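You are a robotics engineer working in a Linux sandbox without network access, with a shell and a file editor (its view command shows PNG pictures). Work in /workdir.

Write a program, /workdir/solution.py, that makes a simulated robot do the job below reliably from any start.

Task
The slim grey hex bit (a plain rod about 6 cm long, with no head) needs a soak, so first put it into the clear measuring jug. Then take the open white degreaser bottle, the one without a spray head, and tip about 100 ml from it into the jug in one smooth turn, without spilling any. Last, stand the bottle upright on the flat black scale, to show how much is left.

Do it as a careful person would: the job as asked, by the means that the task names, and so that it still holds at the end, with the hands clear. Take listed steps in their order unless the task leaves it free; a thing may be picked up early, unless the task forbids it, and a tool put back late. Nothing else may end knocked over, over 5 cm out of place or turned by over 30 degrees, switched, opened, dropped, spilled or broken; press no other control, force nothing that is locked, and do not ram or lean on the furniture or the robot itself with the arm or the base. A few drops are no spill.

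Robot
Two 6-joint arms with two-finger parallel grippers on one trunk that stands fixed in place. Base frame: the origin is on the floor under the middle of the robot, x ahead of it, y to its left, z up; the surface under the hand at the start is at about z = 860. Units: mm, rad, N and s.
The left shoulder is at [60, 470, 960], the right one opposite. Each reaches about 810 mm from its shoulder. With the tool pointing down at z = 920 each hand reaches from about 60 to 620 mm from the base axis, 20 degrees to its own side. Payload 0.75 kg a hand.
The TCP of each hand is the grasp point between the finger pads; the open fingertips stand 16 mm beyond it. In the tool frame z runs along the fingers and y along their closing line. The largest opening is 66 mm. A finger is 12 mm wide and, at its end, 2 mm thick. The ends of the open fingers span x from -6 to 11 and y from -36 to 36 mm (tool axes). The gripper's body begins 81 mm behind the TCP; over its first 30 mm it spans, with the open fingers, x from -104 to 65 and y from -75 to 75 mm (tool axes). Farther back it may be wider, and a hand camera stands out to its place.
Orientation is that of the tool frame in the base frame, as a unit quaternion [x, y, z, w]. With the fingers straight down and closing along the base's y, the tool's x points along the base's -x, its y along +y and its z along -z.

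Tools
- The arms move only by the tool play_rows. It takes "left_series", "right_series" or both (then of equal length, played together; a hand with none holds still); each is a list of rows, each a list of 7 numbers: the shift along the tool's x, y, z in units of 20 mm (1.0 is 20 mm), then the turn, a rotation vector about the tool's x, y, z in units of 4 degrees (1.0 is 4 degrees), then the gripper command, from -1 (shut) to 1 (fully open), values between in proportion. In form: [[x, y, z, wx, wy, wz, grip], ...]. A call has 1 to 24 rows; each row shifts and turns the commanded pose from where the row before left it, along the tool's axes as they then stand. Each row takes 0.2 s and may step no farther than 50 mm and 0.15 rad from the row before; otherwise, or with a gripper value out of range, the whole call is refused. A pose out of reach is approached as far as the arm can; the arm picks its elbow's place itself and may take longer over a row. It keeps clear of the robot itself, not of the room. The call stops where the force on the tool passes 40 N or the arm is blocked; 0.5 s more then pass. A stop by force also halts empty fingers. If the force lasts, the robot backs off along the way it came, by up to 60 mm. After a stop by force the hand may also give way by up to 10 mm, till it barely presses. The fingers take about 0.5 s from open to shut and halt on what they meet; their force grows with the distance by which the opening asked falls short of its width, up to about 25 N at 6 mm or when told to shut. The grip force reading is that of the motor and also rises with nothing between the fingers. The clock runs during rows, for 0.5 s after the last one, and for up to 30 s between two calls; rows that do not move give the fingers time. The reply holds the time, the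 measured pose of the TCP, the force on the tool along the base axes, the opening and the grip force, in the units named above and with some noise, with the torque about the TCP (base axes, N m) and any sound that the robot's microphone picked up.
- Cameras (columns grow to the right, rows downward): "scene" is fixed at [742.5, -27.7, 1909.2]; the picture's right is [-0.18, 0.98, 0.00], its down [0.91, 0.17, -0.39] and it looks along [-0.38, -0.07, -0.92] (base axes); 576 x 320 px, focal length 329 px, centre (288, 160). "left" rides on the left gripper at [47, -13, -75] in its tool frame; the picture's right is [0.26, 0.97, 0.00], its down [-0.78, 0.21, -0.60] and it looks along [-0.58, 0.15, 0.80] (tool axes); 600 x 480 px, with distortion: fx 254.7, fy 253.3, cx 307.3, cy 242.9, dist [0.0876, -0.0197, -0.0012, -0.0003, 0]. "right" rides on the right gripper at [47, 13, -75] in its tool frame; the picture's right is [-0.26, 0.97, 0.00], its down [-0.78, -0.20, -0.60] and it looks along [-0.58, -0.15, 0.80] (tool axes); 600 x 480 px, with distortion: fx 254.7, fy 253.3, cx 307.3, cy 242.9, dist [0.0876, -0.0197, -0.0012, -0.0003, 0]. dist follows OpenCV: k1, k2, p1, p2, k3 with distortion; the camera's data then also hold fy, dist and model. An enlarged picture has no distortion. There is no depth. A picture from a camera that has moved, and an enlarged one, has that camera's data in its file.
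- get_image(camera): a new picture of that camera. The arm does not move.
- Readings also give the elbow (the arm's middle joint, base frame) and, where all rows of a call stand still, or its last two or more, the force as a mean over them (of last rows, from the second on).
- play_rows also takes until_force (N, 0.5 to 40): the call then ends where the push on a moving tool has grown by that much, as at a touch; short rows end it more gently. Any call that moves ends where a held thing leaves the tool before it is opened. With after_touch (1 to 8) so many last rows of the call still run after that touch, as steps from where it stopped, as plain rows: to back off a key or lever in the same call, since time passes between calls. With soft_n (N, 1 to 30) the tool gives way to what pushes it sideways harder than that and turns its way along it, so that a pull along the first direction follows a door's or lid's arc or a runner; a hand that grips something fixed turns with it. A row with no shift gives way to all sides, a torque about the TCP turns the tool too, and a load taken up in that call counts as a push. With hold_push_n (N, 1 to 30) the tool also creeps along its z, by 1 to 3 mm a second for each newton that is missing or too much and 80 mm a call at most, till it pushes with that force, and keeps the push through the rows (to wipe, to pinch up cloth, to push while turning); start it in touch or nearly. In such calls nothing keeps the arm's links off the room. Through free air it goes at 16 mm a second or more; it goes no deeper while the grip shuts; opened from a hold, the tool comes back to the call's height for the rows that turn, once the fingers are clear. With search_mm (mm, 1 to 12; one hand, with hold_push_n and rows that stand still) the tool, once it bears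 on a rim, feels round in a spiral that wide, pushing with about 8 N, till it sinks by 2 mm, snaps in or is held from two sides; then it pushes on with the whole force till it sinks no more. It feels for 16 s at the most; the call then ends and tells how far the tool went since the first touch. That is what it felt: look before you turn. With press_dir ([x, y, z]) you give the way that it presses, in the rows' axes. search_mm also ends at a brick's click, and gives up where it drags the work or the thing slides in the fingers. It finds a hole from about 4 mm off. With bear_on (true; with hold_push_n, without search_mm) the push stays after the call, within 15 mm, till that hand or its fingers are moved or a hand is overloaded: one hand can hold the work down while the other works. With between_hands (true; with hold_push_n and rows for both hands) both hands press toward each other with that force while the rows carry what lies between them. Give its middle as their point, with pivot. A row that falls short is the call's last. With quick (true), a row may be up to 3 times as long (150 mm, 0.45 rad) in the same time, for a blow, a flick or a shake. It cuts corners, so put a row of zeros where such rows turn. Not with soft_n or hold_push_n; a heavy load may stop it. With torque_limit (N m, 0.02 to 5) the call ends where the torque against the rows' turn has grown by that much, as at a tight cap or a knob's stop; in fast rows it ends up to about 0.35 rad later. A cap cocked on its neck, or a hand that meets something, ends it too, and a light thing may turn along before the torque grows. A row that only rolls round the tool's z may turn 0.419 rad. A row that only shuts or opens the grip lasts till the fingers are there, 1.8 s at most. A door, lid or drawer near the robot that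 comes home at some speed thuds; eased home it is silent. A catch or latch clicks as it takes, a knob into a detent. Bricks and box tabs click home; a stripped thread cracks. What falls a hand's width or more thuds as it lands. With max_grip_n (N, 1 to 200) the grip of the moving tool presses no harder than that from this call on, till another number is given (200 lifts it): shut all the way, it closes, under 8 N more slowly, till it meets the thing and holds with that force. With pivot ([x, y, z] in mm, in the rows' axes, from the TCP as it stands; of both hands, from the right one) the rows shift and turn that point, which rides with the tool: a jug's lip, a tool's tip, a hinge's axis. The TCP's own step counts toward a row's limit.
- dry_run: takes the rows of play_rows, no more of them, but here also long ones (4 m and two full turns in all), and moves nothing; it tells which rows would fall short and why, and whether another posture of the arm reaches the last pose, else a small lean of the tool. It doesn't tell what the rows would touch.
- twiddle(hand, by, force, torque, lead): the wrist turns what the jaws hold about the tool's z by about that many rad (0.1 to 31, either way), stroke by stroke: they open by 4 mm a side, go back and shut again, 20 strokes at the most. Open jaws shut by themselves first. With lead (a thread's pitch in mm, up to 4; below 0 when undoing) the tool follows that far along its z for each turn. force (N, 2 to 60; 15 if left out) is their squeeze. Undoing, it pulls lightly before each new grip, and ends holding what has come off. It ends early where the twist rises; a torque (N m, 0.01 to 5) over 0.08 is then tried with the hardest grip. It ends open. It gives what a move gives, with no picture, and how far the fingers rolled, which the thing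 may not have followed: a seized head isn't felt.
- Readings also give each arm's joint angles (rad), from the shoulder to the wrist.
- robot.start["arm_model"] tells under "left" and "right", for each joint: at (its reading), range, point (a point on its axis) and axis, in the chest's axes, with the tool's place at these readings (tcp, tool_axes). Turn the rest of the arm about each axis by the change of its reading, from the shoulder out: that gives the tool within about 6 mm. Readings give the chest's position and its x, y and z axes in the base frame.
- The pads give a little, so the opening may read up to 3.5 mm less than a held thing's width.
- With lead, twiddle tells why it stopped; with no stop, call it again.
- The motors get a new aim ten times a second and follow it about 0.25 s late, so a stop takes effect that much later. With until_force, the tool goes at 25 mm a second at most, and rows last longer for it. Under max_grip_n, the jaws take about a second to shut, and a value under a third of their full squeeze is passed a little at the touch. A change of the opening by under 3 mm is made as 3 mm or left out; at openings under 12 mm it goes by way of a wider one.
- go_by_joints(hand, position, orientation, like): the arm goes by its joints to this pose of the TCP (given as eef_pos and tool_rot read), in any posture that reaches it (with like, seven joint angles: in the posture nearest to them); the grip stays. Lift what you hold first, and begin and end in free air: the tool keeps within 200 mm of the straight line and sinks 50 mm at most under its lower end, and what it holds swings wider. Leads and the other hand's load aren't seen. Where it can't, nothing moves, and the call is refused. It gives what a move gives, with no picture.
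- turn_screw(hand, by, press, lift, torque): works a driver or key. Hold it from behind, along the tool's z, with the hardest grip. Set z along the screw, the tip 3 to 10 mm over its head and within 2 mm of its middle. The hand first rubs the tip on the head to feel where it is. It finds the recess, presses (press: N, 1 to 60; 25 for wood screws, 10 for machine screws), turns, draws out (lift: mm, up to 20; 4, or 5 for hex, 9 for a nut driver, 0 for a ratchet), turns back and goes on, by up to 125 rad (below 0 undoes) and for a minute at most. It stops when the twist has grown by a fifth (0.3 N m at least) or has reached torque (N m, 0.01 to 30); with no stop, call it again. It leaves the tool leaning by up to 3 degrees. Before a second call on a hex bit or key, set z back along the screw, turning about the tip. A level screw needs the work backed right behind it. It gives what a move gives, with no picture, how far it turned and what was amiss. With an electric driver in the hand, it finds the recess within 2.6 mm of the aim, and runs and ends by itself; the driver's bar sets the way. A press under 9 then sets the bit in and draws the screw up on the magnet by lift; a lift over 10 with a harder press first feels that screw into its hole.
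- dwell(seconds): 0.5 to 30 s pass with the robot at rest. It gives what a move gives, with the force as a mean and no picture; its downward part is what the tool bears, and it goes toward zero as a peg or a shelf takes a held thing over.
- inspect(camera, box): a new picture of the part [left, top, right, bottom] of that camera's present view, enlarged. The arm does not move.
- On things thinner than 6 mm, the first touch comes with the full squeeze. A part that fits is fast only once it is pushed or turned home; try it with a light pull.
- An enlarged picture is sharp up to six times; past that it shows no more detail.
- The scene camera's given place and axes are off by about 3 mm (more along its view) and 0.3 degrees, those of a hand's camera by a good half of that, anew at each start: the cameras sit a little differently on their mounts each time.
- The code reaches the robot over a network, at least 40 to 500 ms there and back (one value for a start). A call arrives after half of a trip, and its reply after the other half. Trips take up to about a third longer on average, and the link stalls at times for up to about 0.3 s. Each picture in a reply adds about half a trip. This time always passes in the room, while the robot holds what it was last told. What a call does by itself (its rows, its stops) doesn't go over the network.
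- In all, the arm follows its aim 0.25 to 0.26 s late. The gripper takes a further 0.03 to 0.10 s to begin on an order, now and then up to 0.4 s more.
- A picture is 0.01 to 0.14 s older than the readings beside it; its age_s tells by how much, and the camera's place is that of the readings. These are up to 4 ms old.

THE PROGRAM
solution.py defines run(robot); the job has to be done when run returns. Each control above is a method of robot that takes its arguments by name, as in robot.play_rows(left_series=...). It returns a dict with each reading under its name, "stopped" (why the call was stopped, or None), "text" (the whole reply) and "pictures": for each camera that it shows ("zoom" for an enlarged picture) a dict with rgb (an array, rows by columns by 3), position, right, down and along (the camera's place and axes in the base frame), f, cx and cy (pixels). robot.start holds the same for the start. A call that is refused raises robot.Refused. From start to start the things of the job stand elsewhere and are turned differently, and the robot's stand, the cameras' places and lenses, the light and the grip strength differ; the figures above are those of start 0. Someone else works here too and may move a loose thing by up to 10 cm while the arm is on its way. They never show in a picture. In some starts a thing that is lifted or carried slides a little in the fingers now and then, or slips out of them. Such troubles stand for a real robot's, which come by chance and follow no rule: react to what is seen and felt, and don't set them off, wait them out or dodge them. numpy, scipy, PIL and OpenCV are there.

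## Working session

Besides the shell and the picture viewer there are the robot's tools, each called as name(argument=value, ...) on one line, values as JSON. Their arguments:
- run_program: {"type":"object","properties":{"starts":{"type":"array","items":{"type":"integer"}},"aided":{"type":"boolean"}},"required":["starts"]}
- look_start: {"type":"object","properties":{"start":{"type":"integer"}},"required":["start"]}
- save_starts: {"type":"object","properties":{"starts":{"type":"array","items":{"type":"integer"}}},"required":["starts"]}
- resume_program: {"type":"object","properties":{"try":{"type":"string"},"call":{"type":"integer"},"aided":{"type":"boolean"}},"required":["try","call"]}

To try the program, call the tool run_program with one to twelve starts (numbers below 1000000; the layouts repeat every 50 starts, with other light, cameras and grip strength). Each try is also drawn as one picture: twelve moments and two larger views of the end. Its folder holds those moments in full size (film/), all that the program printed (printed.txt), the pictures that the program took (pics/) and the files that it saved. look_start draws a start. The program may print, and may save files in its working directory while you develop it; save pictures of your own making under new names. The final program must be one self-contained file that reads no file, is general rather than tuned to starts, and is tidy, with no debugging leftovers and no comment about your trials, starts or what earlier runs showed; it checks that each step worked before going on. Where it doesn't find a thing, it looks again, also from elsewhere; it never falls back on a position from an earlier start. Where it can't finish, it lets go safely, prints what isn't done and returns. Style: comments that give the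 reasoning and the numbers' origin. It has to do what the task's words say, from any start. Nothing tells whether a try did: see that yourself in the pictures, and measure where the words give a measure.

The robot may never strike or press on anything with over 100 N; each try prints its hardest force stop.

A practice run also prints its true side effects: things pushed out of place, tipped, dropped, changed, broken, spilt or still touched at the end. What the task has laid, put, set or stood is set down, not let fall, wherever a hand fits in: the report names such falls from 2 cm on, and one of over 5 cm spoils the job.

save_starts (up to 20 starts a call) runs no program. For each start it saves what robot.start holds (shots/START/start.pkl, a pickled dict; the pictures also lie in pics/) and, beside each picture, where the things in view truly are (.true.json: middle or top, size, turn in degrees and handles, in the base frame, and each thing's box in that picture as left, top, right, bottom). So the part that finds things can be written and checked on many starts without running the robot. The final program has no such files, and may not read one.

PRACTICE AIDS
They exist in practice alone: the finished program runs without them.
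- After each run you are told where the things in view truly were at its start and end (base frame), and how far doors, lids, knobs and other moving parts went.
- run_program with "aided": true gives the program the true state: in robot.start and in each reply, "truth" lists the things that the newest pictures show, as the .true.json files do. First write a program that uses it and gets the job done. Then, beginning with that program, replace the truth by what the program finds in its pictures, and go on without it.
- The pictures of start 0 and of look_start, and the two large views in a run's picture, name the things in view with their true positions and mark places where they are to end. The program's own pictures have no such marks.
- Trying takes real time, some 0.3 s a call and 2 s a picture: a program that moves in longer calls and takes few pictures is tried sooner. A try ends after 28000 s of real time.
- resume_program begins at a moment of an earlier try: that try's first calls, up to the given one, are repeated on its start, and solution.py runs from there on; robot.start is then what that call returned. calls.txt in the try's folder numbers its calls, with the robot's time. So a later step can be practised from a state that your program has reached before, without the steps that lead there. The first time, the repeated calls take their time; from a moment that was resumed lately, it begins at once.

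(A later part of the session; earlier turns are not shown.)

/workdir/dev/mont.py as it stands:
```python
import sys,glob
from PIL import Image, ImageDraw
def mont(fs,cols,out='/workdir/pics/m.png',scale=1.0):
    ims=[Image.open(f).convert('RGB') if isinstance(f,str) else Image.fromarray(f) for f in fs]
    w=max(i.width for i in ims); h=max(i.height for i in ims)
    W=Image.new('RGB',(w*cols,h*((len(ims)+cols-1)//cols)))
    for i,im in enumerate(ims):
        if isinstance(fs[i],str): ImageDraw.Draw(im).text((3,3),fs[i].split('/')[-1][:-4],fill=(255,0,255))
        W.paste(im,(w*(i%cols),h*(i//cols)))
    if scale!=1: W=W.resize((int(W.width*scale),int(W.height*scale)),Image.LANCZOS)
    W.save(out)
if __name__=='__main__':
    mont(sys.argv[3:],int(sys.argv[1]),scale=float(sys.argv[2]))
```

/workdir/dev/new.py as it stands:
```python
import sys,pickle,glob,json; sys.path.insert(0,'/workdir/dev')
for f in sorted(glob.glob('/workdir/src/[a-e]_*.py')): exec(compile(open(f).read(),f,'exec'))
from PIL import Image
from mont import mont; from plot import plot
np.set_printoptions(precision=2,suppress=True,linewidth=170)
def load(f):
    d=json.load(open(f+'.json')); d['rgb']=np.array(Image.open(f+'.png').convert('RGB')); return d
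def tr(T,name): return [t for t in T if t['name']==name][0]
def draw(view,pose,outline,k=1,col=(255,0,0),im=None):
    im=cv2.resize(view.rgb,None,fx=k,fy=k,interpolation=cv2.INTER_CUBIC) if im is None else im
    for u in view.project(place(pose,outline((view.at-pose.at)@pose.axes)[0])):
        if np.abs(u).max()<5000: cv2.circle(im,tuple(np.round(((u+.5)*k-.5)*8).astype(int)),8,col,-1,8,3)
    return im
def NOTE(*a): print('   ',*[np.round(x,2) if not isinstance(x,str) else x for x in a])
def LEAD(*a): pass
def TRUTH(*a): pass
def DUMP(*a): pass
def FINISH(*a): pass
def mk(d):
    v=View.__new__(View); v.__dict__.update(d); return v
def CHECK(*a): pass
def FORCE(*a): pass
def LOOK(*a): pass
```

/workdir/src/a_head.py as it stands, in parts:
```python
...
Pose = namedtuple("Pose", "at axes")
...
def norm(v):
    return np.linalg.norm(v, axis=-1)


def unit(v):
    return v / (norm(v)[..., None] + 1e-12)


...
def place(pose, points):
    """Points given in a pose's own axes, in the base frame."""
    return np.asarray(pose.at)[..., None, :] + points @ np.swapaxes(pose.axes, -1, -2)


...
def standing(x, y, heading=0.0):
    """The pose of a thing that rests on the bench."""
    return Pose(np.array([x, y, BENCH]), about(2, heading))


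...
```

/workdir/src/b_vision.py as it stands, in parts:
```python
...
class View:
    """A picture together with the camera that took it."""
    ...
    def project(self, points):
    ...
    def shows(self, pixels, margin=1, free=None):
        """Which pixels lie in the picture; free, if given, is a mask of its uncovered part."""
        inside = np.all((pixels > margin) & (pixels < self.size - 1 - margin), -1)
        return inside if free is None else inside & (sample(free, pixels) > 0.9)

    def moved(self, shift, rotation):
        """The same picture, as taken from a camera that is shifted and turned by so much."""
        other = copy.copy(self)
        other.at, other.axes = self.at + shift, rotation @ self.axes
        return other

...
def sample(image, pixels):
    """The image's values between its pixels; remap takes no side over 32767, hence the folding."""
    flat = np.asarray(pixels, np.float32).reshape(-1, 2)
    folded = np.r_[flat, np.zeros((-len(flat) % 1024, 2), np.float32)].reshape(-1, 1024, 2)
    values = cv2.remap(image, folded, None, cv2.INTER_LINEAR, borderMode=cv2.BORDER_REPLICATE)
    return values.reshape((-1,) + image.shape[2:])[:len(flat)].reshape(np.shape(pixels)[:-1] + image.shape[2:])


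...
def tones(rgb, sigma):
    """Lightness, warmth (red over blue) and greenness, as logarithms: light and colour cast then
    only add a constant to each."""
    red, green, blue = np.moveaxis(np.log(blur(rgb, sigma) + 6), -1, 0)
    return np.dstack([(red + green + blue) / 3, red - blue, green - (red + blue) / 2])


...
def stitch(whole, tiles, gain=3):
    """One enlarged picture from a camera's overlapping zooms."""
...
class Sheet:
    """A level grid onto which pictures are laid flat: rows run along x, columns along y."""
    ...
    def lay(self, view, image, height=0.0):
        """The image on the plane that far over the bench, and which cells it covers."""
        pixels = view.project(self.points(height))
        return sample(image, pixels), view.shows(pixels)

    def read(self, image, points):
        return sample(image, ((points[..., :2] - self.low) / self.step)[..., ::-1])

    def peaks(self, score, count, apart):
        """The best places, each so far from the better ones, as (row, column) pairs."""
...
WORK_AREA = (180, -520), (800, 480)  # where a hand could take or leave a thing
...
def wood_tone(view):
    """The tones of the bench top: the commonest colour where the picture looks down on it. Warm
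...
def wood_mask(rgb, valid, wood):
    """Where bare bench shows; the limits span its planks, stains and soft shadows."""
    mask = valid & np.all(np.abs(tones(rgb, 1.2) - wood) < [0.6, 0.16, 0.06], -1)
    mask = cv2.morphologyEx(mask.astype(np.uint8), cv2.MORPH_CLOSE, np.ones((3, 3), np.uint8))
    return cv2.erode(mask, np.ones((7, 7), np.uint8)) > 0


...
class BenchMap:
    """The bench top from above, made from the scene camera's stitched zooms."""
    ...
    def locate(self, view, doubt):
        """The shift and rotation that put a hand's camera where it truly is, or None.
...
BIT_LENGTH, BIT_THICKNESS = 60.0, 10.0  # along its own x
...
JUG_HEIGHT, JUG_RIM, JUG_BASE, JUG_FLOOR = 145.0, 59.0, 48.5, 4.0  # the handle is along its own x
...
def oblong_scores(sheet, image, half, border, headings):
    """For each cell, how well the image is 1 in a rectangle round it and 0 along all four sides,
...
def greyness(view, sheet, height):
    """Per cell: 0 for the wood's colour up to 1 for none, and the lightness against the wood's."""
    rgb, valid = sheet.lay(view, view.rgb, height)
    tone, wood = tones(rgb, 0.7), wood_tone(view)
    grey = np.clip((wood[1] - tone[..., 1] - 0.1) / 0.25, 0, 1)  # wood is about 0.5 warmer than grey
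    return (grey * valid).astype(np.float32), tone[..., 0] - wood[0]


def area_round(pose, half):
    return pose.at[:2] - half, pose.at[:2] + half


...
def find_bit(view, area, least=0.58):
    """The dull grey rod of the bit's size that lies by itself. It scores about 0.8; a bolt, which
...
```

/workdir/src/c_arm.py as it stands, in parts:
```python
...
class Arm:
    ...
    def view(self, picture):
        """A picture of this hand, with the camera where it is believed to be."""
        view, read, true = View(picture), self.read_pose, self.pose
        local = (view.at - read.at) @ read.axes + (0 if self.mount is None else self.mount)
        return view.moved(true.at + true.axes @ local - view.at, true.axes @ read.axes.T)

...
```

View /workdir/pics/m.png

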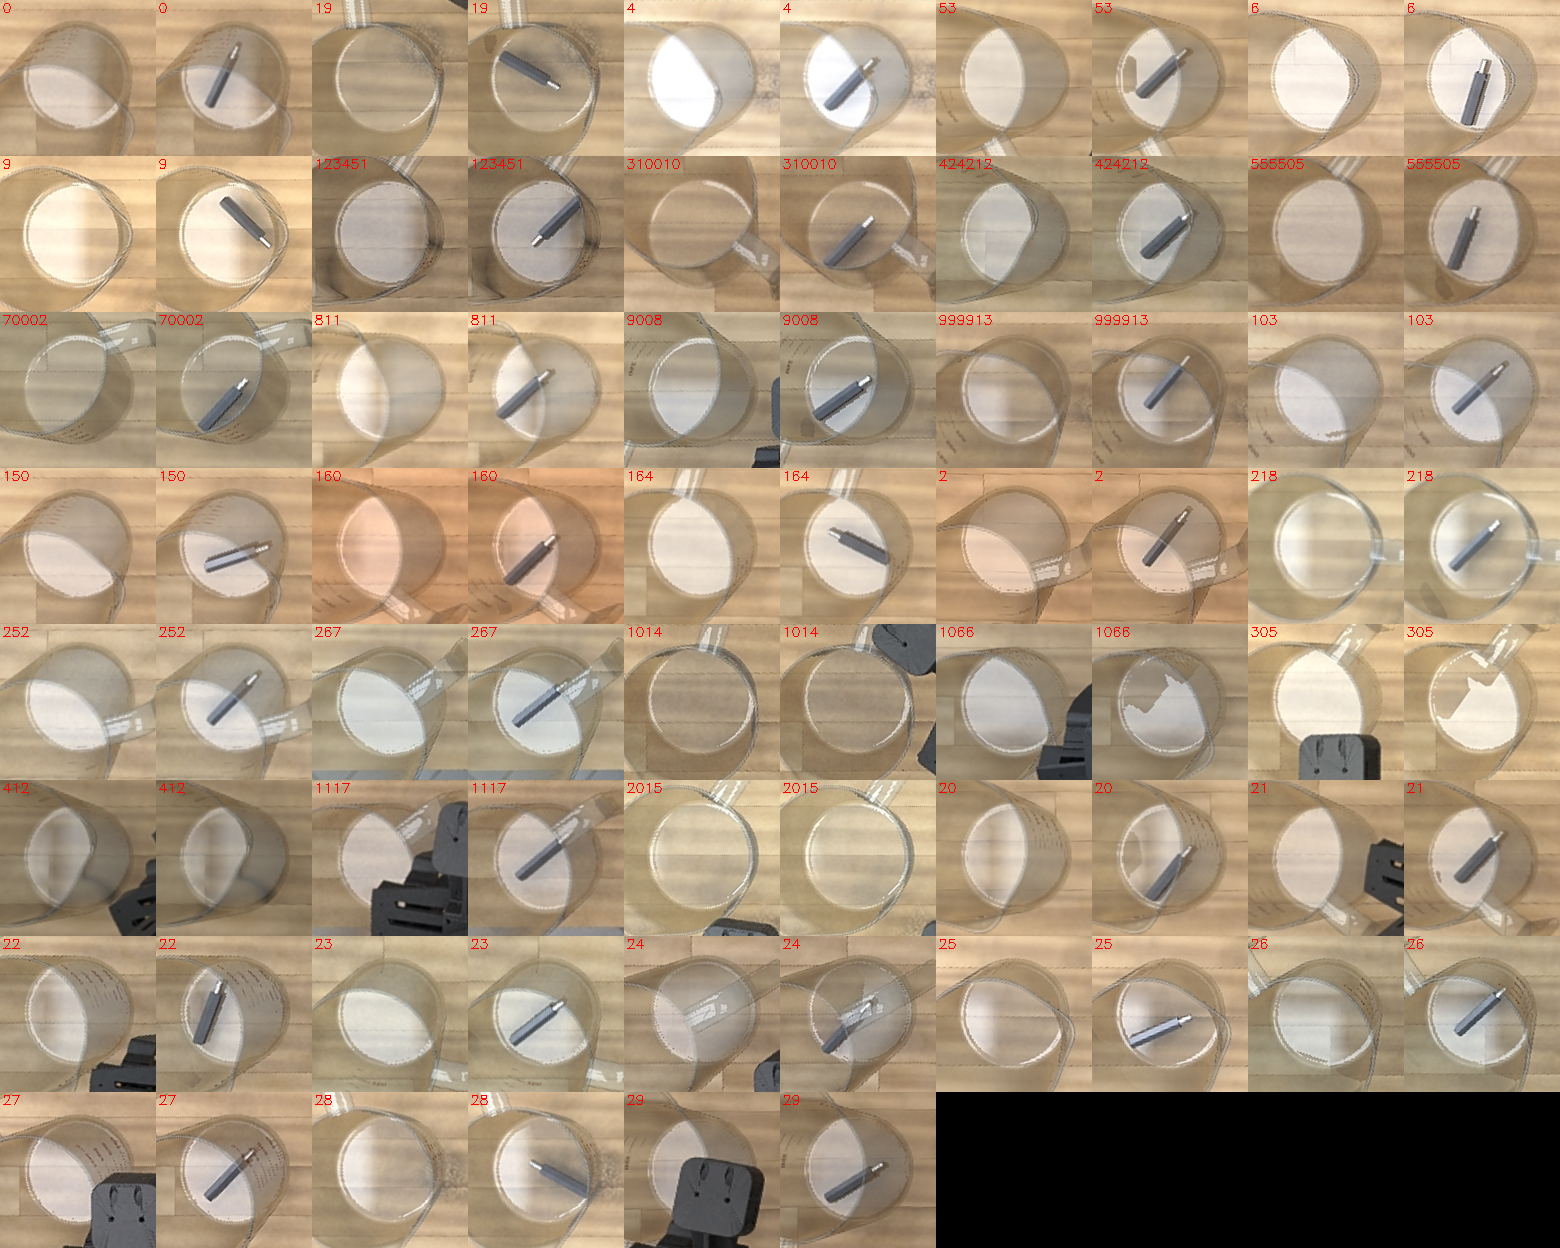

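```bash
cd /workdir && cat > dev/j3.py <<'EOF'
exec(open('/workdir/dev/new.py').read())
def NOTE(*a): pass
data=pickle.load(open('dev/injug.pkl','rb'))
def score(view,jug,a=0.15,b=0.4):
    sheet=Sheet(*area_round(jug,80),1)
    light=tones(sheet.lay(view,view.rgb,JUG_FLOOR+BIT_THICKNESS/2)[0],0.7)[...,0]
    around=cv2.morphologyEx(light,cv2.MORPH_CLOSE,cv2.getStructuringElement(cv2.MORPH_ELLIPSE,(17,17)))
    dark=np.interp(around-light,[a,b],[0,1]).astype(np.float32)
    s,_=oblong_scores(sheet,dark,np.array([BIT_LENGTH,BIT_THICKNESS])/2-[5,1],5,np.radians(np.arange(-90,90,6)))
    return s[norm(sheet.xy-jug.at[:2])<JUG_BASE-10].max()
def old(view,jug):
    sheet = Sheet(*area_round(jug,75), 1)
    grey, lightness = greyness(view, sheet, BIT_THICKNESS / 2)
    dull = grey * np.interp(lightness, [-0.15, 0.05], [1, 0.55]).astype(np.float32)
    s,_ = oblong_scores(sheet, dull, np.array([BIT_LENGTH, BIT_THICKNESS]) / 2, 5, np.radians(np.arange(-90, 90, 6)))
    return s.max()
for d,got in data:
    if len(got)<3: continue
    print(d[5:].ljust(18),' '.join(f'{g[0]}:{score(View(load(g[1])),Pose(*g[2])):.2f}({old(View(load(g[1])),Pose(*g[2])):.2f})' for g in got))
EOF
python3 dev/j3.py
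```

```text
021_start0         33:0.09(0.09) 66:0.77(0.09) 75:0.78(0.09) 111:0.79(0.09) 131:0.78(0.12)
021_start19        34:0.10(0.46) 71:0.16(0.72) 81:0.16(0.72) 112:0.15(0.70) 132:0.19(0.72)
021_start4         34:0.06(0.09) 69:0.73(0.22) 75:0.74(0.20) 100:0.74(0.20) 117:0.55(0.41)
021_start53        34:0.11(0.48) 69:0.67(0.19) 78:0.34(0.65) 106:0.60(0.30) 123:0.71(0.15)
021_start6         35:0.10(0.09) 69:0.42(0.15) 78:0.42(0.15) 110:0.42(0.15) 128:0.43(0.14)
021_start9         34:0.09(0.11) 69:0.60(0.31) 79:0.60(0.31) 127:0.62(0.30) 159:0.60(0.31)
022_start123451    32:0.23(0.11) 66:0.59(0.11) 75:0.59(0.11) 97:0.62(0.11) 115:0.68(0.53)
022_start310010    33:0.09(0.15) 65:0.23(0.65) 74:0.27(0.68) 121:0.27(0.69) 148:0.44(0.67)
022_start424212    32:0.17(0.11) 64:0.90(0.07) 73:0.91(0.07) 96:0.90(0.07) 119:0.62(0.43)
022_start555505    33:0.05(0.09) 66:0.62(0.12) 73:0.60(0.12) 113:0.61(0.11) 150:0.62(0.11)
022_start70002     32:0.08(0.08) 62:0.22(0.60) 68:0.23(0.60) 102:0.21(0.60) 121:0.59(0.58)
022_start811       33:0.08(0.12) 66:0.58(0.29) 73:0.59(0.29) 106:0.59(0.28) 126:0.46(0.40)
022_start9008      32:0.14(0.43) 64:0.61(0.38) 72:0.62(0.37) 94:0.63(0.37) 112:0.62(0.37)
022_start999913    33:0.14(0.11) 62:0.54(0.31) 71:0.57(0.32) 104:0.55(0.32) 125:0.32(0.38)
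028_start103       33:0.08(0.08) 69:0.66(0.06) 77:0.18(0.36) 143:0.70(0.14) 168:0.17(0.25)
028_start150       32:0.11(0.10) 65:0.27(0.10) 74:0.27(0.10) 118:0.27(0.10) 139:0.25(0.12)
028_start160       33:0.11(0.07) 68:0.78(0.17) 77:0.78(0.21) 111:0.77(0.20) 136:0.31(0.31)
028_start164       33:0.10(0.12) 66:0.67(0.17) 76:0.65(0.17) 106:0.66(0.17) 127:0.64(0.22)
028_start2         32:0.12(0.11) 62:0.71(0.10) 70:0.71(0.11) 92:0.71(0.11) 116:0.80(0.11)
028_start218       34:0.09(0.20) 68:0.40(0.44) 77:0.43(0.44) 100:0.43(0.44) 119:0.43(0.42)
028_start252       33:0.10(0.09) 65:0.69(0.08) 73:0.70(0.08) 97:0.70(0.07) 121:0.74(0.06)
028_start267       33:0.10(0.15) 68:0.57(0.17) 75:0.49(0.22) 123:0.65(0.16) 148:0.09(0.14)
029_start1014      31:0.09(0.20) 35:0.09(0.20) 55:0.09(0.20) 59:0.10(0.20) 92:0.10(0.41)
029_start1066      31:0.14(0.20) 35:0.14(0.10) 56:0.29(0.35) 61:0.14(0.10) 94:0.09(0.09)
029_start305       31:0.15(0.14) 35:0.07(0.41) 56:0.07(0.33) 60:0.08(0.12) 96:0.11(0.12)
029_start412       32:0.18(0.24) 37:0.19(0.10) 57:0.49(0.31) 62:0.19(0.10) 95:0.09(0.14)
030_start1117      32:0.26(0.34) 36:0.09(0.10) 55:0.38(0.23) 73:0.88(0.10) 79:0.90(0.13)
030_start2015      48:0.06(0.37) 52:0.06(0.13) 68:0.06(0.21) 86:0.45(0.71) 93:0.47(0.72)
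031_start20        47:0.10(0.09) 51:0.12(0.08) 87:0.33(0.46) 93:0.34(0.48) 98:0.07(0.08)
031_start21        31:0.12(0.29) 35:0.14(0.07) 48:0.71(0.29) 66:0.74(0.12) 72:0.31(0.22)
031_start22        31:0.10(0.41) 35:0.10(0.09) 54:0.27(0.33) 73:0.45(0.28) 82:0.48(0.28)
031_start23        31:0.16(0.14) 35:0.15(0.13) 49:0.37(0.13) 68:0.51(0.33) 75:0.52(0.36)
031_start24        30:0.08(0.37) 34:0.08(0.09) 49:0.07(0.18) 68:0.54(0.18) 76:0.64(0.11)
031_start25        34:0.10(0.10) 38:0.10(0.10) 51:0.10(0.12) 70:0.28(0.38) 78:0.29(0.45)
031_start26        32:0.12(0.12) 37:0.12(0.10) 54:0.10(0.25) 109:0.54(0.09) 115:0.44(0.08)
031_start27        32:0.24(0.09) 37:0.10(0.11) 54:0.09(0.30) 73:0.62(0.22) 79:0.60(0.18)
031_start28        32:0.10(0.14) 37:0.10(0.14) 52:0.06(0.43) 93:0.08(0.37) 98:0.10(0.34)
031_start29        31:0.26(0.15) 36:0.15(0.09) 55:0.19(0.09) 74:0.56(0.14) 83:0.56(0.14)
```

```bash
cd /workdir && cat > dev/j3.py <<'EOF'
exec(open('/workdir/dev/new.py').read())
def NOTE(*a): pass
data=pickle.load(open('dev/injug.pkl','rb'))
def score(view,jug,k=0.7,a=0.15,b=0.4):
    sheet=Sheet(*area_round(jug,80),1)
    light=tones(sheet.lay(view,view.rgb,JUG_FLOOR+BIT_THICKNESS/2)[0],1.0)@np.float32([1,k,0])
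    around=cv2.morphologyEx(light,cv2.MORPH_CLOSE,cv2.getStructuringElement(cv2.MORPH_ELLIPSE,(19,19)))
    dark=np.interp(around-light,[a,b],[0,1]).astype(np.float32)
    s,_=oblong_scores(sheet,dark,np.array([BIT_LENGTH,BIT_THICKNESS])/2-[5,1],6,np.radians(np.arange(-90,90,6)))
    return s[norm(sheet.xy-jug.at[:2])<JUG_BASE-10].max()
for d,got in data:
    if len(got)<3: continue
    print(d[5:].ljust(18),' '.join(f'{g[0]:3d}:'+'/'.join(f'{score(View(load(g[1])),Pose(*g[2]),k)*100:02.0f}' for k in (.5,.8,1.1)) for g in got))
EOF
python3 dev/j3.py
```

```text
021_start0          33:07/06/06  66:85/85/84  75:85/85/85 111:85/86/86 131:85/86/84
021_start19         34:12/13/17  71:58/67/76  81:60/68/76 112:59/68/76 132:63/70/79
021_start4          34:03/03/02  69:85/88/91  75:86/88/91 100:86/89/91 117:58/60/62
021_start53         34:10/08/05  69:85/91/94  78:55/68/78 106:83/88/93 123:88/92/95
021_start6          35:09/08/07  69:66/69/73  78:66/69/73 110:66/69/73 128:56/59/63
021_start9          34:12/13/16  69:81/88/93  79:82/88/93 127:81/87/93 159:82/89/93
022_start123451     32:24/23/23  66:67/67/68  75:67/68/67  97:66/65/68 115:66/64/64
022_start310010     33:09/10/08  65:45/61/76  74:53/67/75 121:55/69/76 148:69/75/78
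022_start424212     32:16/13/09  64:94/94/91  73:95/94/91  96:95/95/92 119:91/93/92
022_start555505     33:08/10/10  66:78/76/78  73:78/76/79 113:77/78/81 150:78/76/79
022_start70002      32:07/09/09  62:54/70/81  68:57/74/84 102:57/74/83 121:85/87/86
022_start811        33:07/06/06  66:76/82/88  73:76/82/88 106:76/82/88 126:54/55/57
022_start9008       32:12/12/10  64:81/79/79  72:81/80/79  94:81/80/80 112:82/80/81
022_start999913     33:13/12/13  62:62/72/82  71:67/76/85 104:65/75/84 125:42/56/74
028_start103        33:03/02/02  69:74/74/75  77:23/32/45 143:76/76/75 168:11/10/14
028_start150        32:09/10/12  65:26/29/35  74:26/29/34 118:26/29/35 139:25/27/32
028_start160        33:10/09/09  68:86/85/83  77:85/84/84 111:85/84/83 136:73/82/83
028_start164        33:12/12/10  66:84/84/85  76:84/84/85 106:84/84/86 127:83/83/84
028_start2          32:08/07/10  62:80/81/81  70:80/81/82  92:80/81/81 116:81/82/82
028_start218        34:12/13/12  68:53/56/62  77:54/59/63 100:55/58/62 119:55/59/64
028_start252        33:10/09/08  65:81/82/81  73:81/82/81  97:82/83/83 121:84/83/81
028_start267        33:09/07/08  68:80/85/89  75:68/74/80 123:86/90/92 148:11/13/13
029_start1014       31:13/14/15  35:13/14/15  55:13/14/15  59:13/14/15  92:13/14/15
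029_start1066       31:19/17/12  35:17/15/11  56:22/16/11  61:17/16/12  94:08/08/09
029_start305        31:14/14/14  35:08/09/10  56:08/09/07  60:10/12/13  96:13/14/12
029_start412        32:14/13/15  37:14/13/15  57:47/47/47  62:14/14/15  95:16/19/24
030_start1117       32:27/27/26  36:10/11/13  55:43/43/47  73:94/96/97  79:95/96/97
030_start2015       48:08/09/09  52:08/09/09  68:09/10/10  86:51/56/63  93:52/56/64
031_start20         47:08/07/06  51:10/08/07  87:58/76/85  93:59/77/86  98:05/05/06
031_start21         31:11/09/07  35:12/10/07  48:63/63/63  66:89/93/93  72:62/81/89
031_start22         31:07/04/04  35:07/06/06  54:25/24/23  73:77/75/71  82:77/73/68
031_start23         31:15/12/08  35:15/13/09  49:19/12/06  68:76/82/84  75:76/81/83
031_start24         30:03/02/01  34:03/01/01  49:09/09/10  68:68/71/71  76:69/71/70
031_start25         34:09/09/09  38:08/10/10  51:09/09/09  70:36/38/37  78:38/40/39
031_start26         32:07/09/10  37:11/13/13  54:07/08/10 109:66/69/72 115:50/52/54
031_start27         32:23/21/20  37:08/08/07  54:06/05/04  73:78/82/83  79:64/65/66
031_start28         32:07/06/05  37:07/06/06  52:06/06/05  93:47/67/78  98:50/70/79
031_start29         31:23/23/23  36:12/11/10  55:16/16/16  74:71/74/77  83:71/74/77
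```

```bash
cd /workdir && cat > dev/j4.py <<'EOF'
exec(open('/workdir/dev/new.py').read())
def NOTE(*a): pass
import os
out=[]
ds=sorted(glob.glob('runs/02[1289]_*')+glob.glob('runs/03*'))
for d in ds[int(sys.argv[1])::2]:
    fs=sorted(f for f in glob.glob(d+'/pics/*.json') if 'true' not in f)
    whole=View(load([f for f in fs if 'scene' in f and not f.endswith('000_scene.json')][0][:-5]))
    tiles=[View(load(f[:-5])) for f in fs if 'zoom' in f and int(os.path.basename(f)[:3])<11]
    ov=stitch(whole,tiles); m=BenchMap(ov); bit=find_bit(ov,WORK_AREA)
    hs=[f for f in fs if ('left' in f or 'right' in f) and 8<int(os.path.basename(f)[:3])][:4]
    views=[]
    for f in hs:
        v=View(load(f[:-5])); r=m.locate(v,1.0)
        if r is not None: views.append((f,v.moved(*r).__dict__))
    out.append((d,ov.__dict__,tuple(bit) if bit else None,views)); print(d,len(views),flush=True)
pickle.dump(out,open(f'dev/bitviews{sys.argv[1]}.pkl','wb'))
EOF
(OMP_NUM_THREADS=1 python3 dev/j4.py 0 > /tmp/a0.txt 2>&1 &) ; OMP_NUM_THREADS=1 timeout 560 python3 dev/j4.py 1 | tr '\n' ' '; cat /tmp/a0.txt | tr '\n' ' '
```

```text
runs/021_start19 4 runs/021_start53 4 runs/021_start9 4 runs/022_start310010 4 runs/022_start555505 4 runs/022_start811 4 runs/022_start999913 4 runs/028_start150 4 runs/028_start164 4 runs/028_start218 4 runs/028_start267 4 runs/029_start1066 4 runs/029_start412 4 runs/030_start2015 4 runs/031_start21 4 runs/031_start23 4 runs/031_start25 4 runs/031_start27 4 runs/031_start29 4 runs/021_start0 4 runs/021_start4 4 runs/021_start6 4 runs/022_start123451 4 runs/022_start424212 4 runs/022_start70002 4 runs/022_start9008 4 runs/028_start103 4 runs/028_start160 4 runs/028_start2 4 runs/028_start252 4 runs/029_start1014 4 runs/029_start305 4 runs/030_start1117 4 runs/031_start20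 4 runs/031_start22 4 runs/031_start24 4 runs/031_start26 4 runs/031_start28 4 
```

```bash
cd /workdir && cat > dev/j5.py <<'EOF'
exec(open('/workdir/dev/new.py').read())
def NOTE(*a): pass
data=pickle.load(open('dev/bitviews0.pkl','rb'))+pickle.load(open('dev/bitviews1.pkl','rb'))
data=data[int(sys.argv[1])::2]
res=[]
for d,ov,bit,views in data:
    bit=Pose(*bit)
    for f,v in [(d+'/ov',ov)]+views:
        view=mk(v); sheet=Sheet(*WORK_AREA,1)
        grey, lightness = greyness(view, sheet, BIT_THICKNESS / 2)
        dull = grey * np.interp(lightness, [-0.15, 0.05], [1, 0.55]).astype(np.float32)
        score, headings = oblong_scores(sheet, dull, np.array([BIT_LENGTH, BIT_THICKNESS]) / 2, 5, np.radians(np.arange(-90, 90, 6)))
        rgb,valid=sheet.lay(view,view.rgb,5); wood=wood_tone(view)
        for c in sheet.peaks(score,4,40):
            if score[c]<0.33: continue
            p=standing(*sheet.xy[c],headings[c])
            loc=np.stack(np.meshgrid(np.arange(-60,61),np.arange(-40,41),indexing='ij'),-1); pts=place(p,np.c_[loc.reshape(-1,2),np.full(loc.size//2,5.)]).reshape(121,81,3)
            px=view.project(pts); crop=sample(view.rgb,px); ok=view.shows(px)
            ray=unit(p.at-view.at)
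            res.append(dict(f=f,true=norm(p.at-bit.at)<12,score=score[c],crop=crop,ok=ok,wood=wood,steep=-ray[2],res=view.focal[0]/norm(p.at-view.at),at=p.at))
pickle.dump(res,open(f'dev/cands{sys.argv[1]}.pkl','wb'))
EOF
(OMP_NUM_THREADS=1 python3 dev/j5.py 0 > /tmp/a0.txt 2>&1 &) ; time OMP_NUM_THREADS=1 timeout 560 python3 dev/j5.py 1; sleep 8; cat /tmp/a0.txt; cat > dev/j6.py <<'EOF'
exec(open('/workdir/dev/new.py').read())
R=pickle.load(open('dev/cands0.pkl','rb'))+pickle.load(open('dev/cands1.pkl','rb'))
F=sorted([r for r in R if not r['true']],key=lambda r:-r['score']); T=sorted([r for r in R if r['true']],key=lambda r:r['score'])
print(len(F),len(T))
ims=[]
for r in F[:54]+T[:36]:
    im=r['crop'].copy(); cv2.putText(im,f"{r['score']:.2f} {r['steep']:.2f}",(1,10),0,.4,(255,0,0) if not r['true'] else (0,0,255),1); cv2.putText(im,r['f'].split('start')[1].split('/')[0]+(' ov' if 'ov' in r['f'] else ''),(1,118),0,.4,(255,0,255),1); ims.append(im)
mont(ims,18,scale=1.1)
EOF
python3 dev/j6.py
```

```text
285 109
real	4m39.181s
user	4m25.346s
sys	0m8.732s
```

View /workdir/pics/m.png

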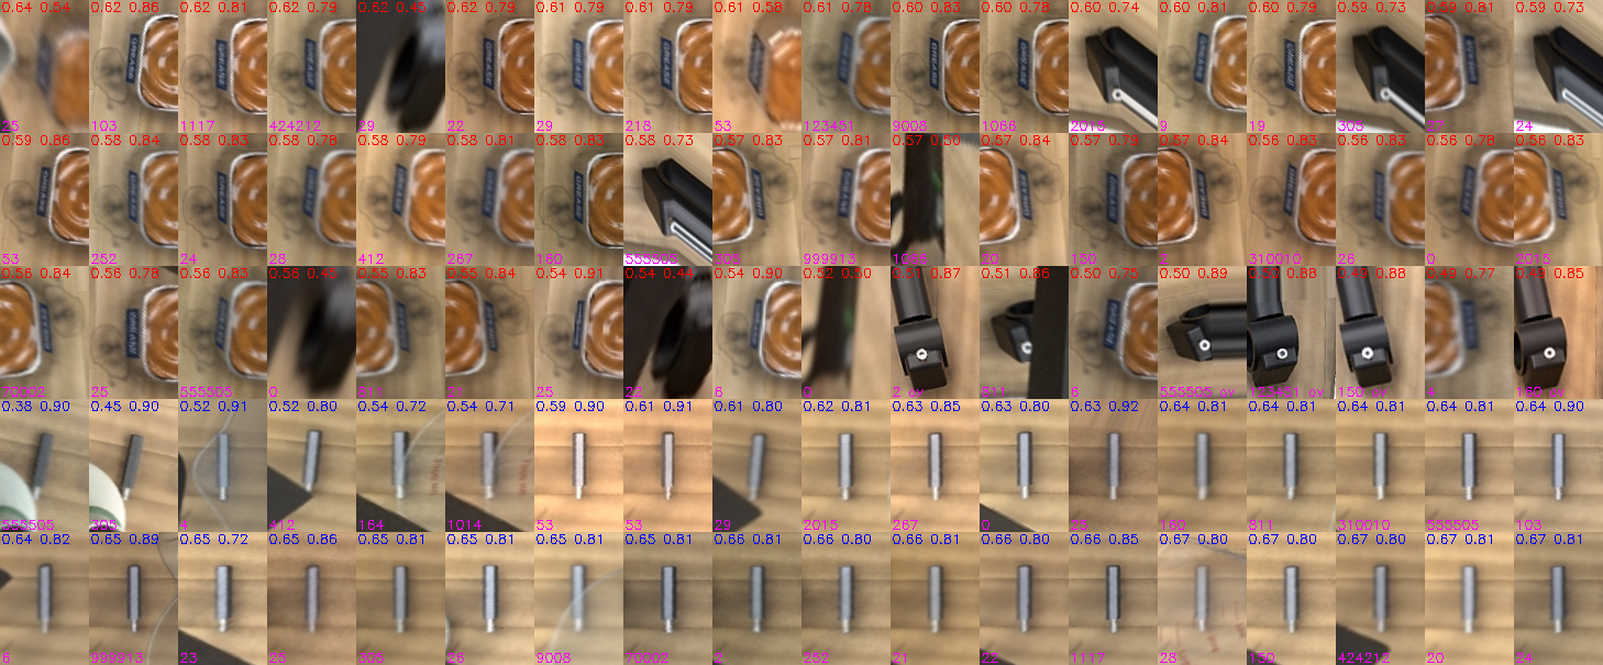

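```bash
cd /workdir && cat > dev/j7.py <<'EOF'
exec(open('/workdir/dev/new.py').read())
R=pickle.load(open('dev/cands0.pkl','rb'))+pickle.load(open('dev/cands1.pkl','rb'))
def rescore(r,border=5,sw=0.5):
    off=tones(r['crop'],0.7)-r['wood']; valid=r['ok']
    grey=np.clip((-off[...,1]-0.1)/0.25,0,1)*valid
    dull=(grey*np.interp(off[...,0],[-0.15,0.05],[1,0.55])).astype(np.float32)
    alien=np.maximum.reduce([dull,np.interp(off[...,0],[-1.0,-0.7],[1,0]),np.interp(off[...,1],[0.15,0.35],[0,1]),~valid]).astype(np.float32)
    half=np.array([30,5]); cells=np.arange(-45,46); spots=np.stack(np.meshgrid(cells,cells,indexing='ij'),-1)
    def mean_over(image,middle,size):
        k=np.clip((size-np.abs(spots-middle))+.5,0,1).prod(-1); return cv2.filter2D(image,-1,k/k.sum())
    ends=[mean_over(alien,(s*(half[0]+border),0),(border/2,half[1]+border)) for s in (1,-1)]
    sides=[mean_over(alien,(0,s*(half[1]+border)),(half[0],border/2)) for s in (1,-1)]
    far=[mean_over(alien,(0,s*(half[1]+2*border)),(half[0],border)) for s in (1,-1)]
    inner=mean_over(dull,(0,0),half)
    a=inner-2*np.maximum(*ends)-(sides[0]+sides[1])/2
    b=inner-2*np.maximum(*ends)-np.maximum(*sides)
    c=inner-2*np.maximum(*ends)-(far[0]+far[1])/2
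    return [x[56:65,37:44].max() for x in (a,b,c)]
for r in R: r['new']=rescore(r)
for k in range(3):
    for ov in (True,False):
        F=sorted([r['new'][k] for r in R if not r['true'] and ('ov' in r['f'])==ov])[::-1]; T=sorted([r['new'][k] for r in R if r['true'] and ('ov' in r['f'])==ov])
        print(k,'scene' if ov else 'hand','false',np.array(F[:10]),'true',np.array(T[:14]))
k=0
F=sorted([r for r in R if not r['true']],key=lambda r:-r['new'][k]); T=sorted([r for r in R if r['true']],key=lambda r:r['new'][k])
ims=[]
for r in F[:36]+T[:18]:
    im=r['crop'].copy(); cv2.putText(im,f"{r['new'][k]:.2f} {r['score']:.2f}",(1,10),0,.4,(255,0,0) if not r['true'] else (0,0,255),1); cv2.putText(im,r['f'].split('start')[1].split('/')[0]+(' ov' if 'ov' in r['f'] else ''),(1,118),0,.4,(255,0,255),1); ims.append(im)
mont(ims,18,scale=1.1)
EOF
python3 dev/j7.py
```

```text
0 scene false [0.47 0.43 0.42 0.42 0.42 0.42 0.42 0.42 0.41 0.41] true [0.7  0.7  0.72 0.75 0.75 0.76 0.76 0.77 0.77 0.77 0.77 0.77 0.77 0.78]
0 hand false [0.6  0.58 0.58 0.58 0.58 0.56 0.56 0.56 0.55 0.54] true [-1.32 -0.73  0.    0.25  0.33  0.38  0.41  0.46  0.48  0.54  0.54  0.59  0.61  0.62]
1 scene false [0.47 0.43 0.42 0.42 0.42 0.42 0.42 0.41 0.41 0.41] true [0.7  0.7  0.72 0.75 0.75 0.76 0.76 0.76 0.77 0.77 0.77 0.77 0.77 0.77]
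1 hand false [0.51 0.49 0.46 0.46 0.46 0.46 0.46 0.44 0.44 0.43] true [-1.37 -0.76 -0.01  0.21  0.3   0.33  0.34  0.39  0.47  0.49  0.5   0.59  0.61  0.62]
2 scene false [0.47 0.43 0.43 0.42 0.42 0.42 0.42 0.42 0.41 0.41] true [0.7  0.7  0.72 0.75 0.75 0.76 0.76 0.77 0.77 0.77 0.77 0.77 0.77 0.78]
2 hand false [0.56 0.54 0.5  0.48 0.48 0.48 0.47 0.47 0.46 0.46] true [-1.34 -0.71  0.03  0.33  0.34  0.45  0.46  0.5   0.51  0.59  0.61  0.62  0.62  0.63]
```

View /workdir/pics/m.png

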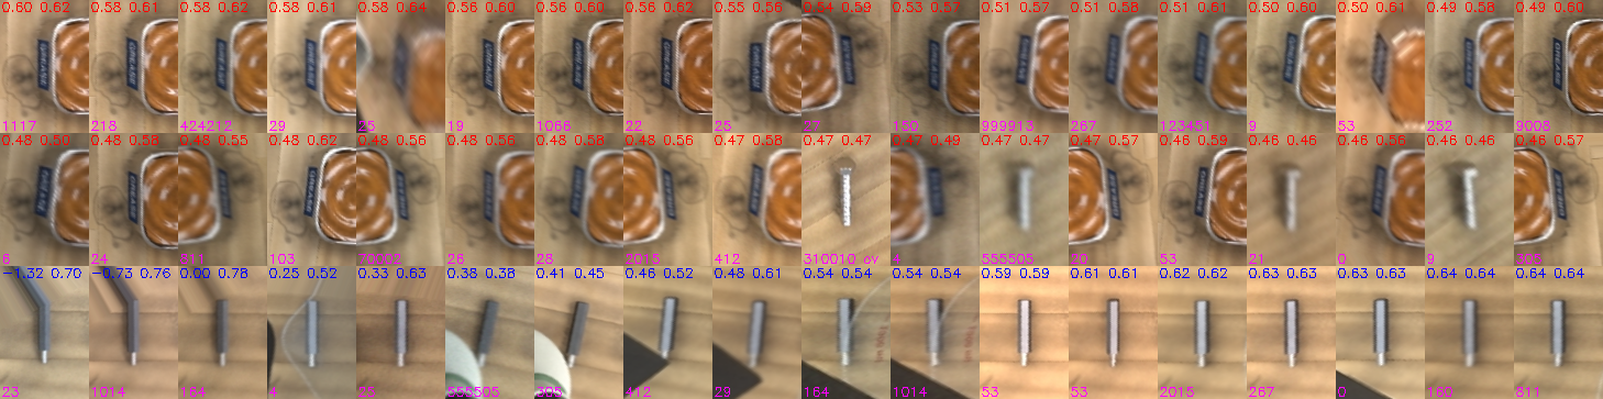

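```bash
cd /workdir && cat > dev/j7.py <<'EOF'
exec(open('/workdir/dev/new.py').read())
R=pickle.load(open('dev/cands0.pkl','rb'))+pickle.load(open('dev/cands1.pkl','rb'))
for r in R:
    off=tones(r['crop'],1.2)-r['wood']
    w=np.all(np.abs(off)<[0.6,0.16,0.06],-1)&r['ok']
    w2=np.all(np.abs(off)<[0.7,0.25,0.1],-1)&r['ok']
    r['fl']=[min(x[35:86,40+10:40+24].mean(),x[35:86,40-23:40-9].mean()) for x in (w,w2)]
    wm=wood_mask(r['crop'],r['ok'],r['wood'])
    r['fl'].append(min(wm[35:86,40+12:40+26].mean(),wm[35:86,40-25:40-11].mean()))
for k in range(3):
    F=sorted([(r['fl'][k],r['score']) for r in R if not r['true'] and r['score']>0.48])[::-1]; T=sorted([(r['fl'][k],r['score']) for r in R if r['true']])
    print(k,'false',np.array(F[:10]).T,'true',np.array(T[:14]).T,sep='\n')
EOF
python3 dev/j7.py
```

```text
0
false
[[0.4  0.36 0.21 0.2  0.17 0.16 0.15 0.14 0.14 0.13]
 [0.64 0.61 0.56 0.62 0.61 0.6  0.61 0.62 0.59 0.5 ]]
true
[[0.68 0.73 0.75 0.8  0.81 0.86 0.87 0.88 0.88 0.88 0.93 0.94 0.95 0.96]
 [0.38 0.45 0.77 0.7  0.52 0.52 0.69 0.71 0.73 0.76 0.54 0.54 0.8  0.78]]
1
false
[[0.58 0.49 0.48 0.45 0.39 0.36 0.36 0.35 0.35 0.35]
 [0.49 0.64 0.56 0.61 0.59 0.62 0.58 0.57 0.48 0.5 ]]
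true
[[0.76 0.77 0.8  0.82 0.82 0.88 0.88 0.9  0.96 0.98 0.98 0.99 1.   1.  ]
 [0.77 0.38 0.7  0.45 0.52 0.76 0.69 0.73 0.78 0.83 0.8  0.61 0.52 0.54]]
2
false
[[0.2  0.13 0.   0.   0.   0.   0.   0.   0.   0.  ]
 [0.64 0.61 0.62 0.62 0.62 0.62 0.62 0.61 0.61 0.61]]
true
[[0.52 0.55 0.62 0.67 0.67 0.68 0.76 0.76 0.77 0.77 0.84 0.84 0.86 0.88]
 [0.38 0.45 0.77 0.52 0.7  0.52 0.73 0.71 0.76 0.69 0.78 0.54 0.54 0.8 ]]
```

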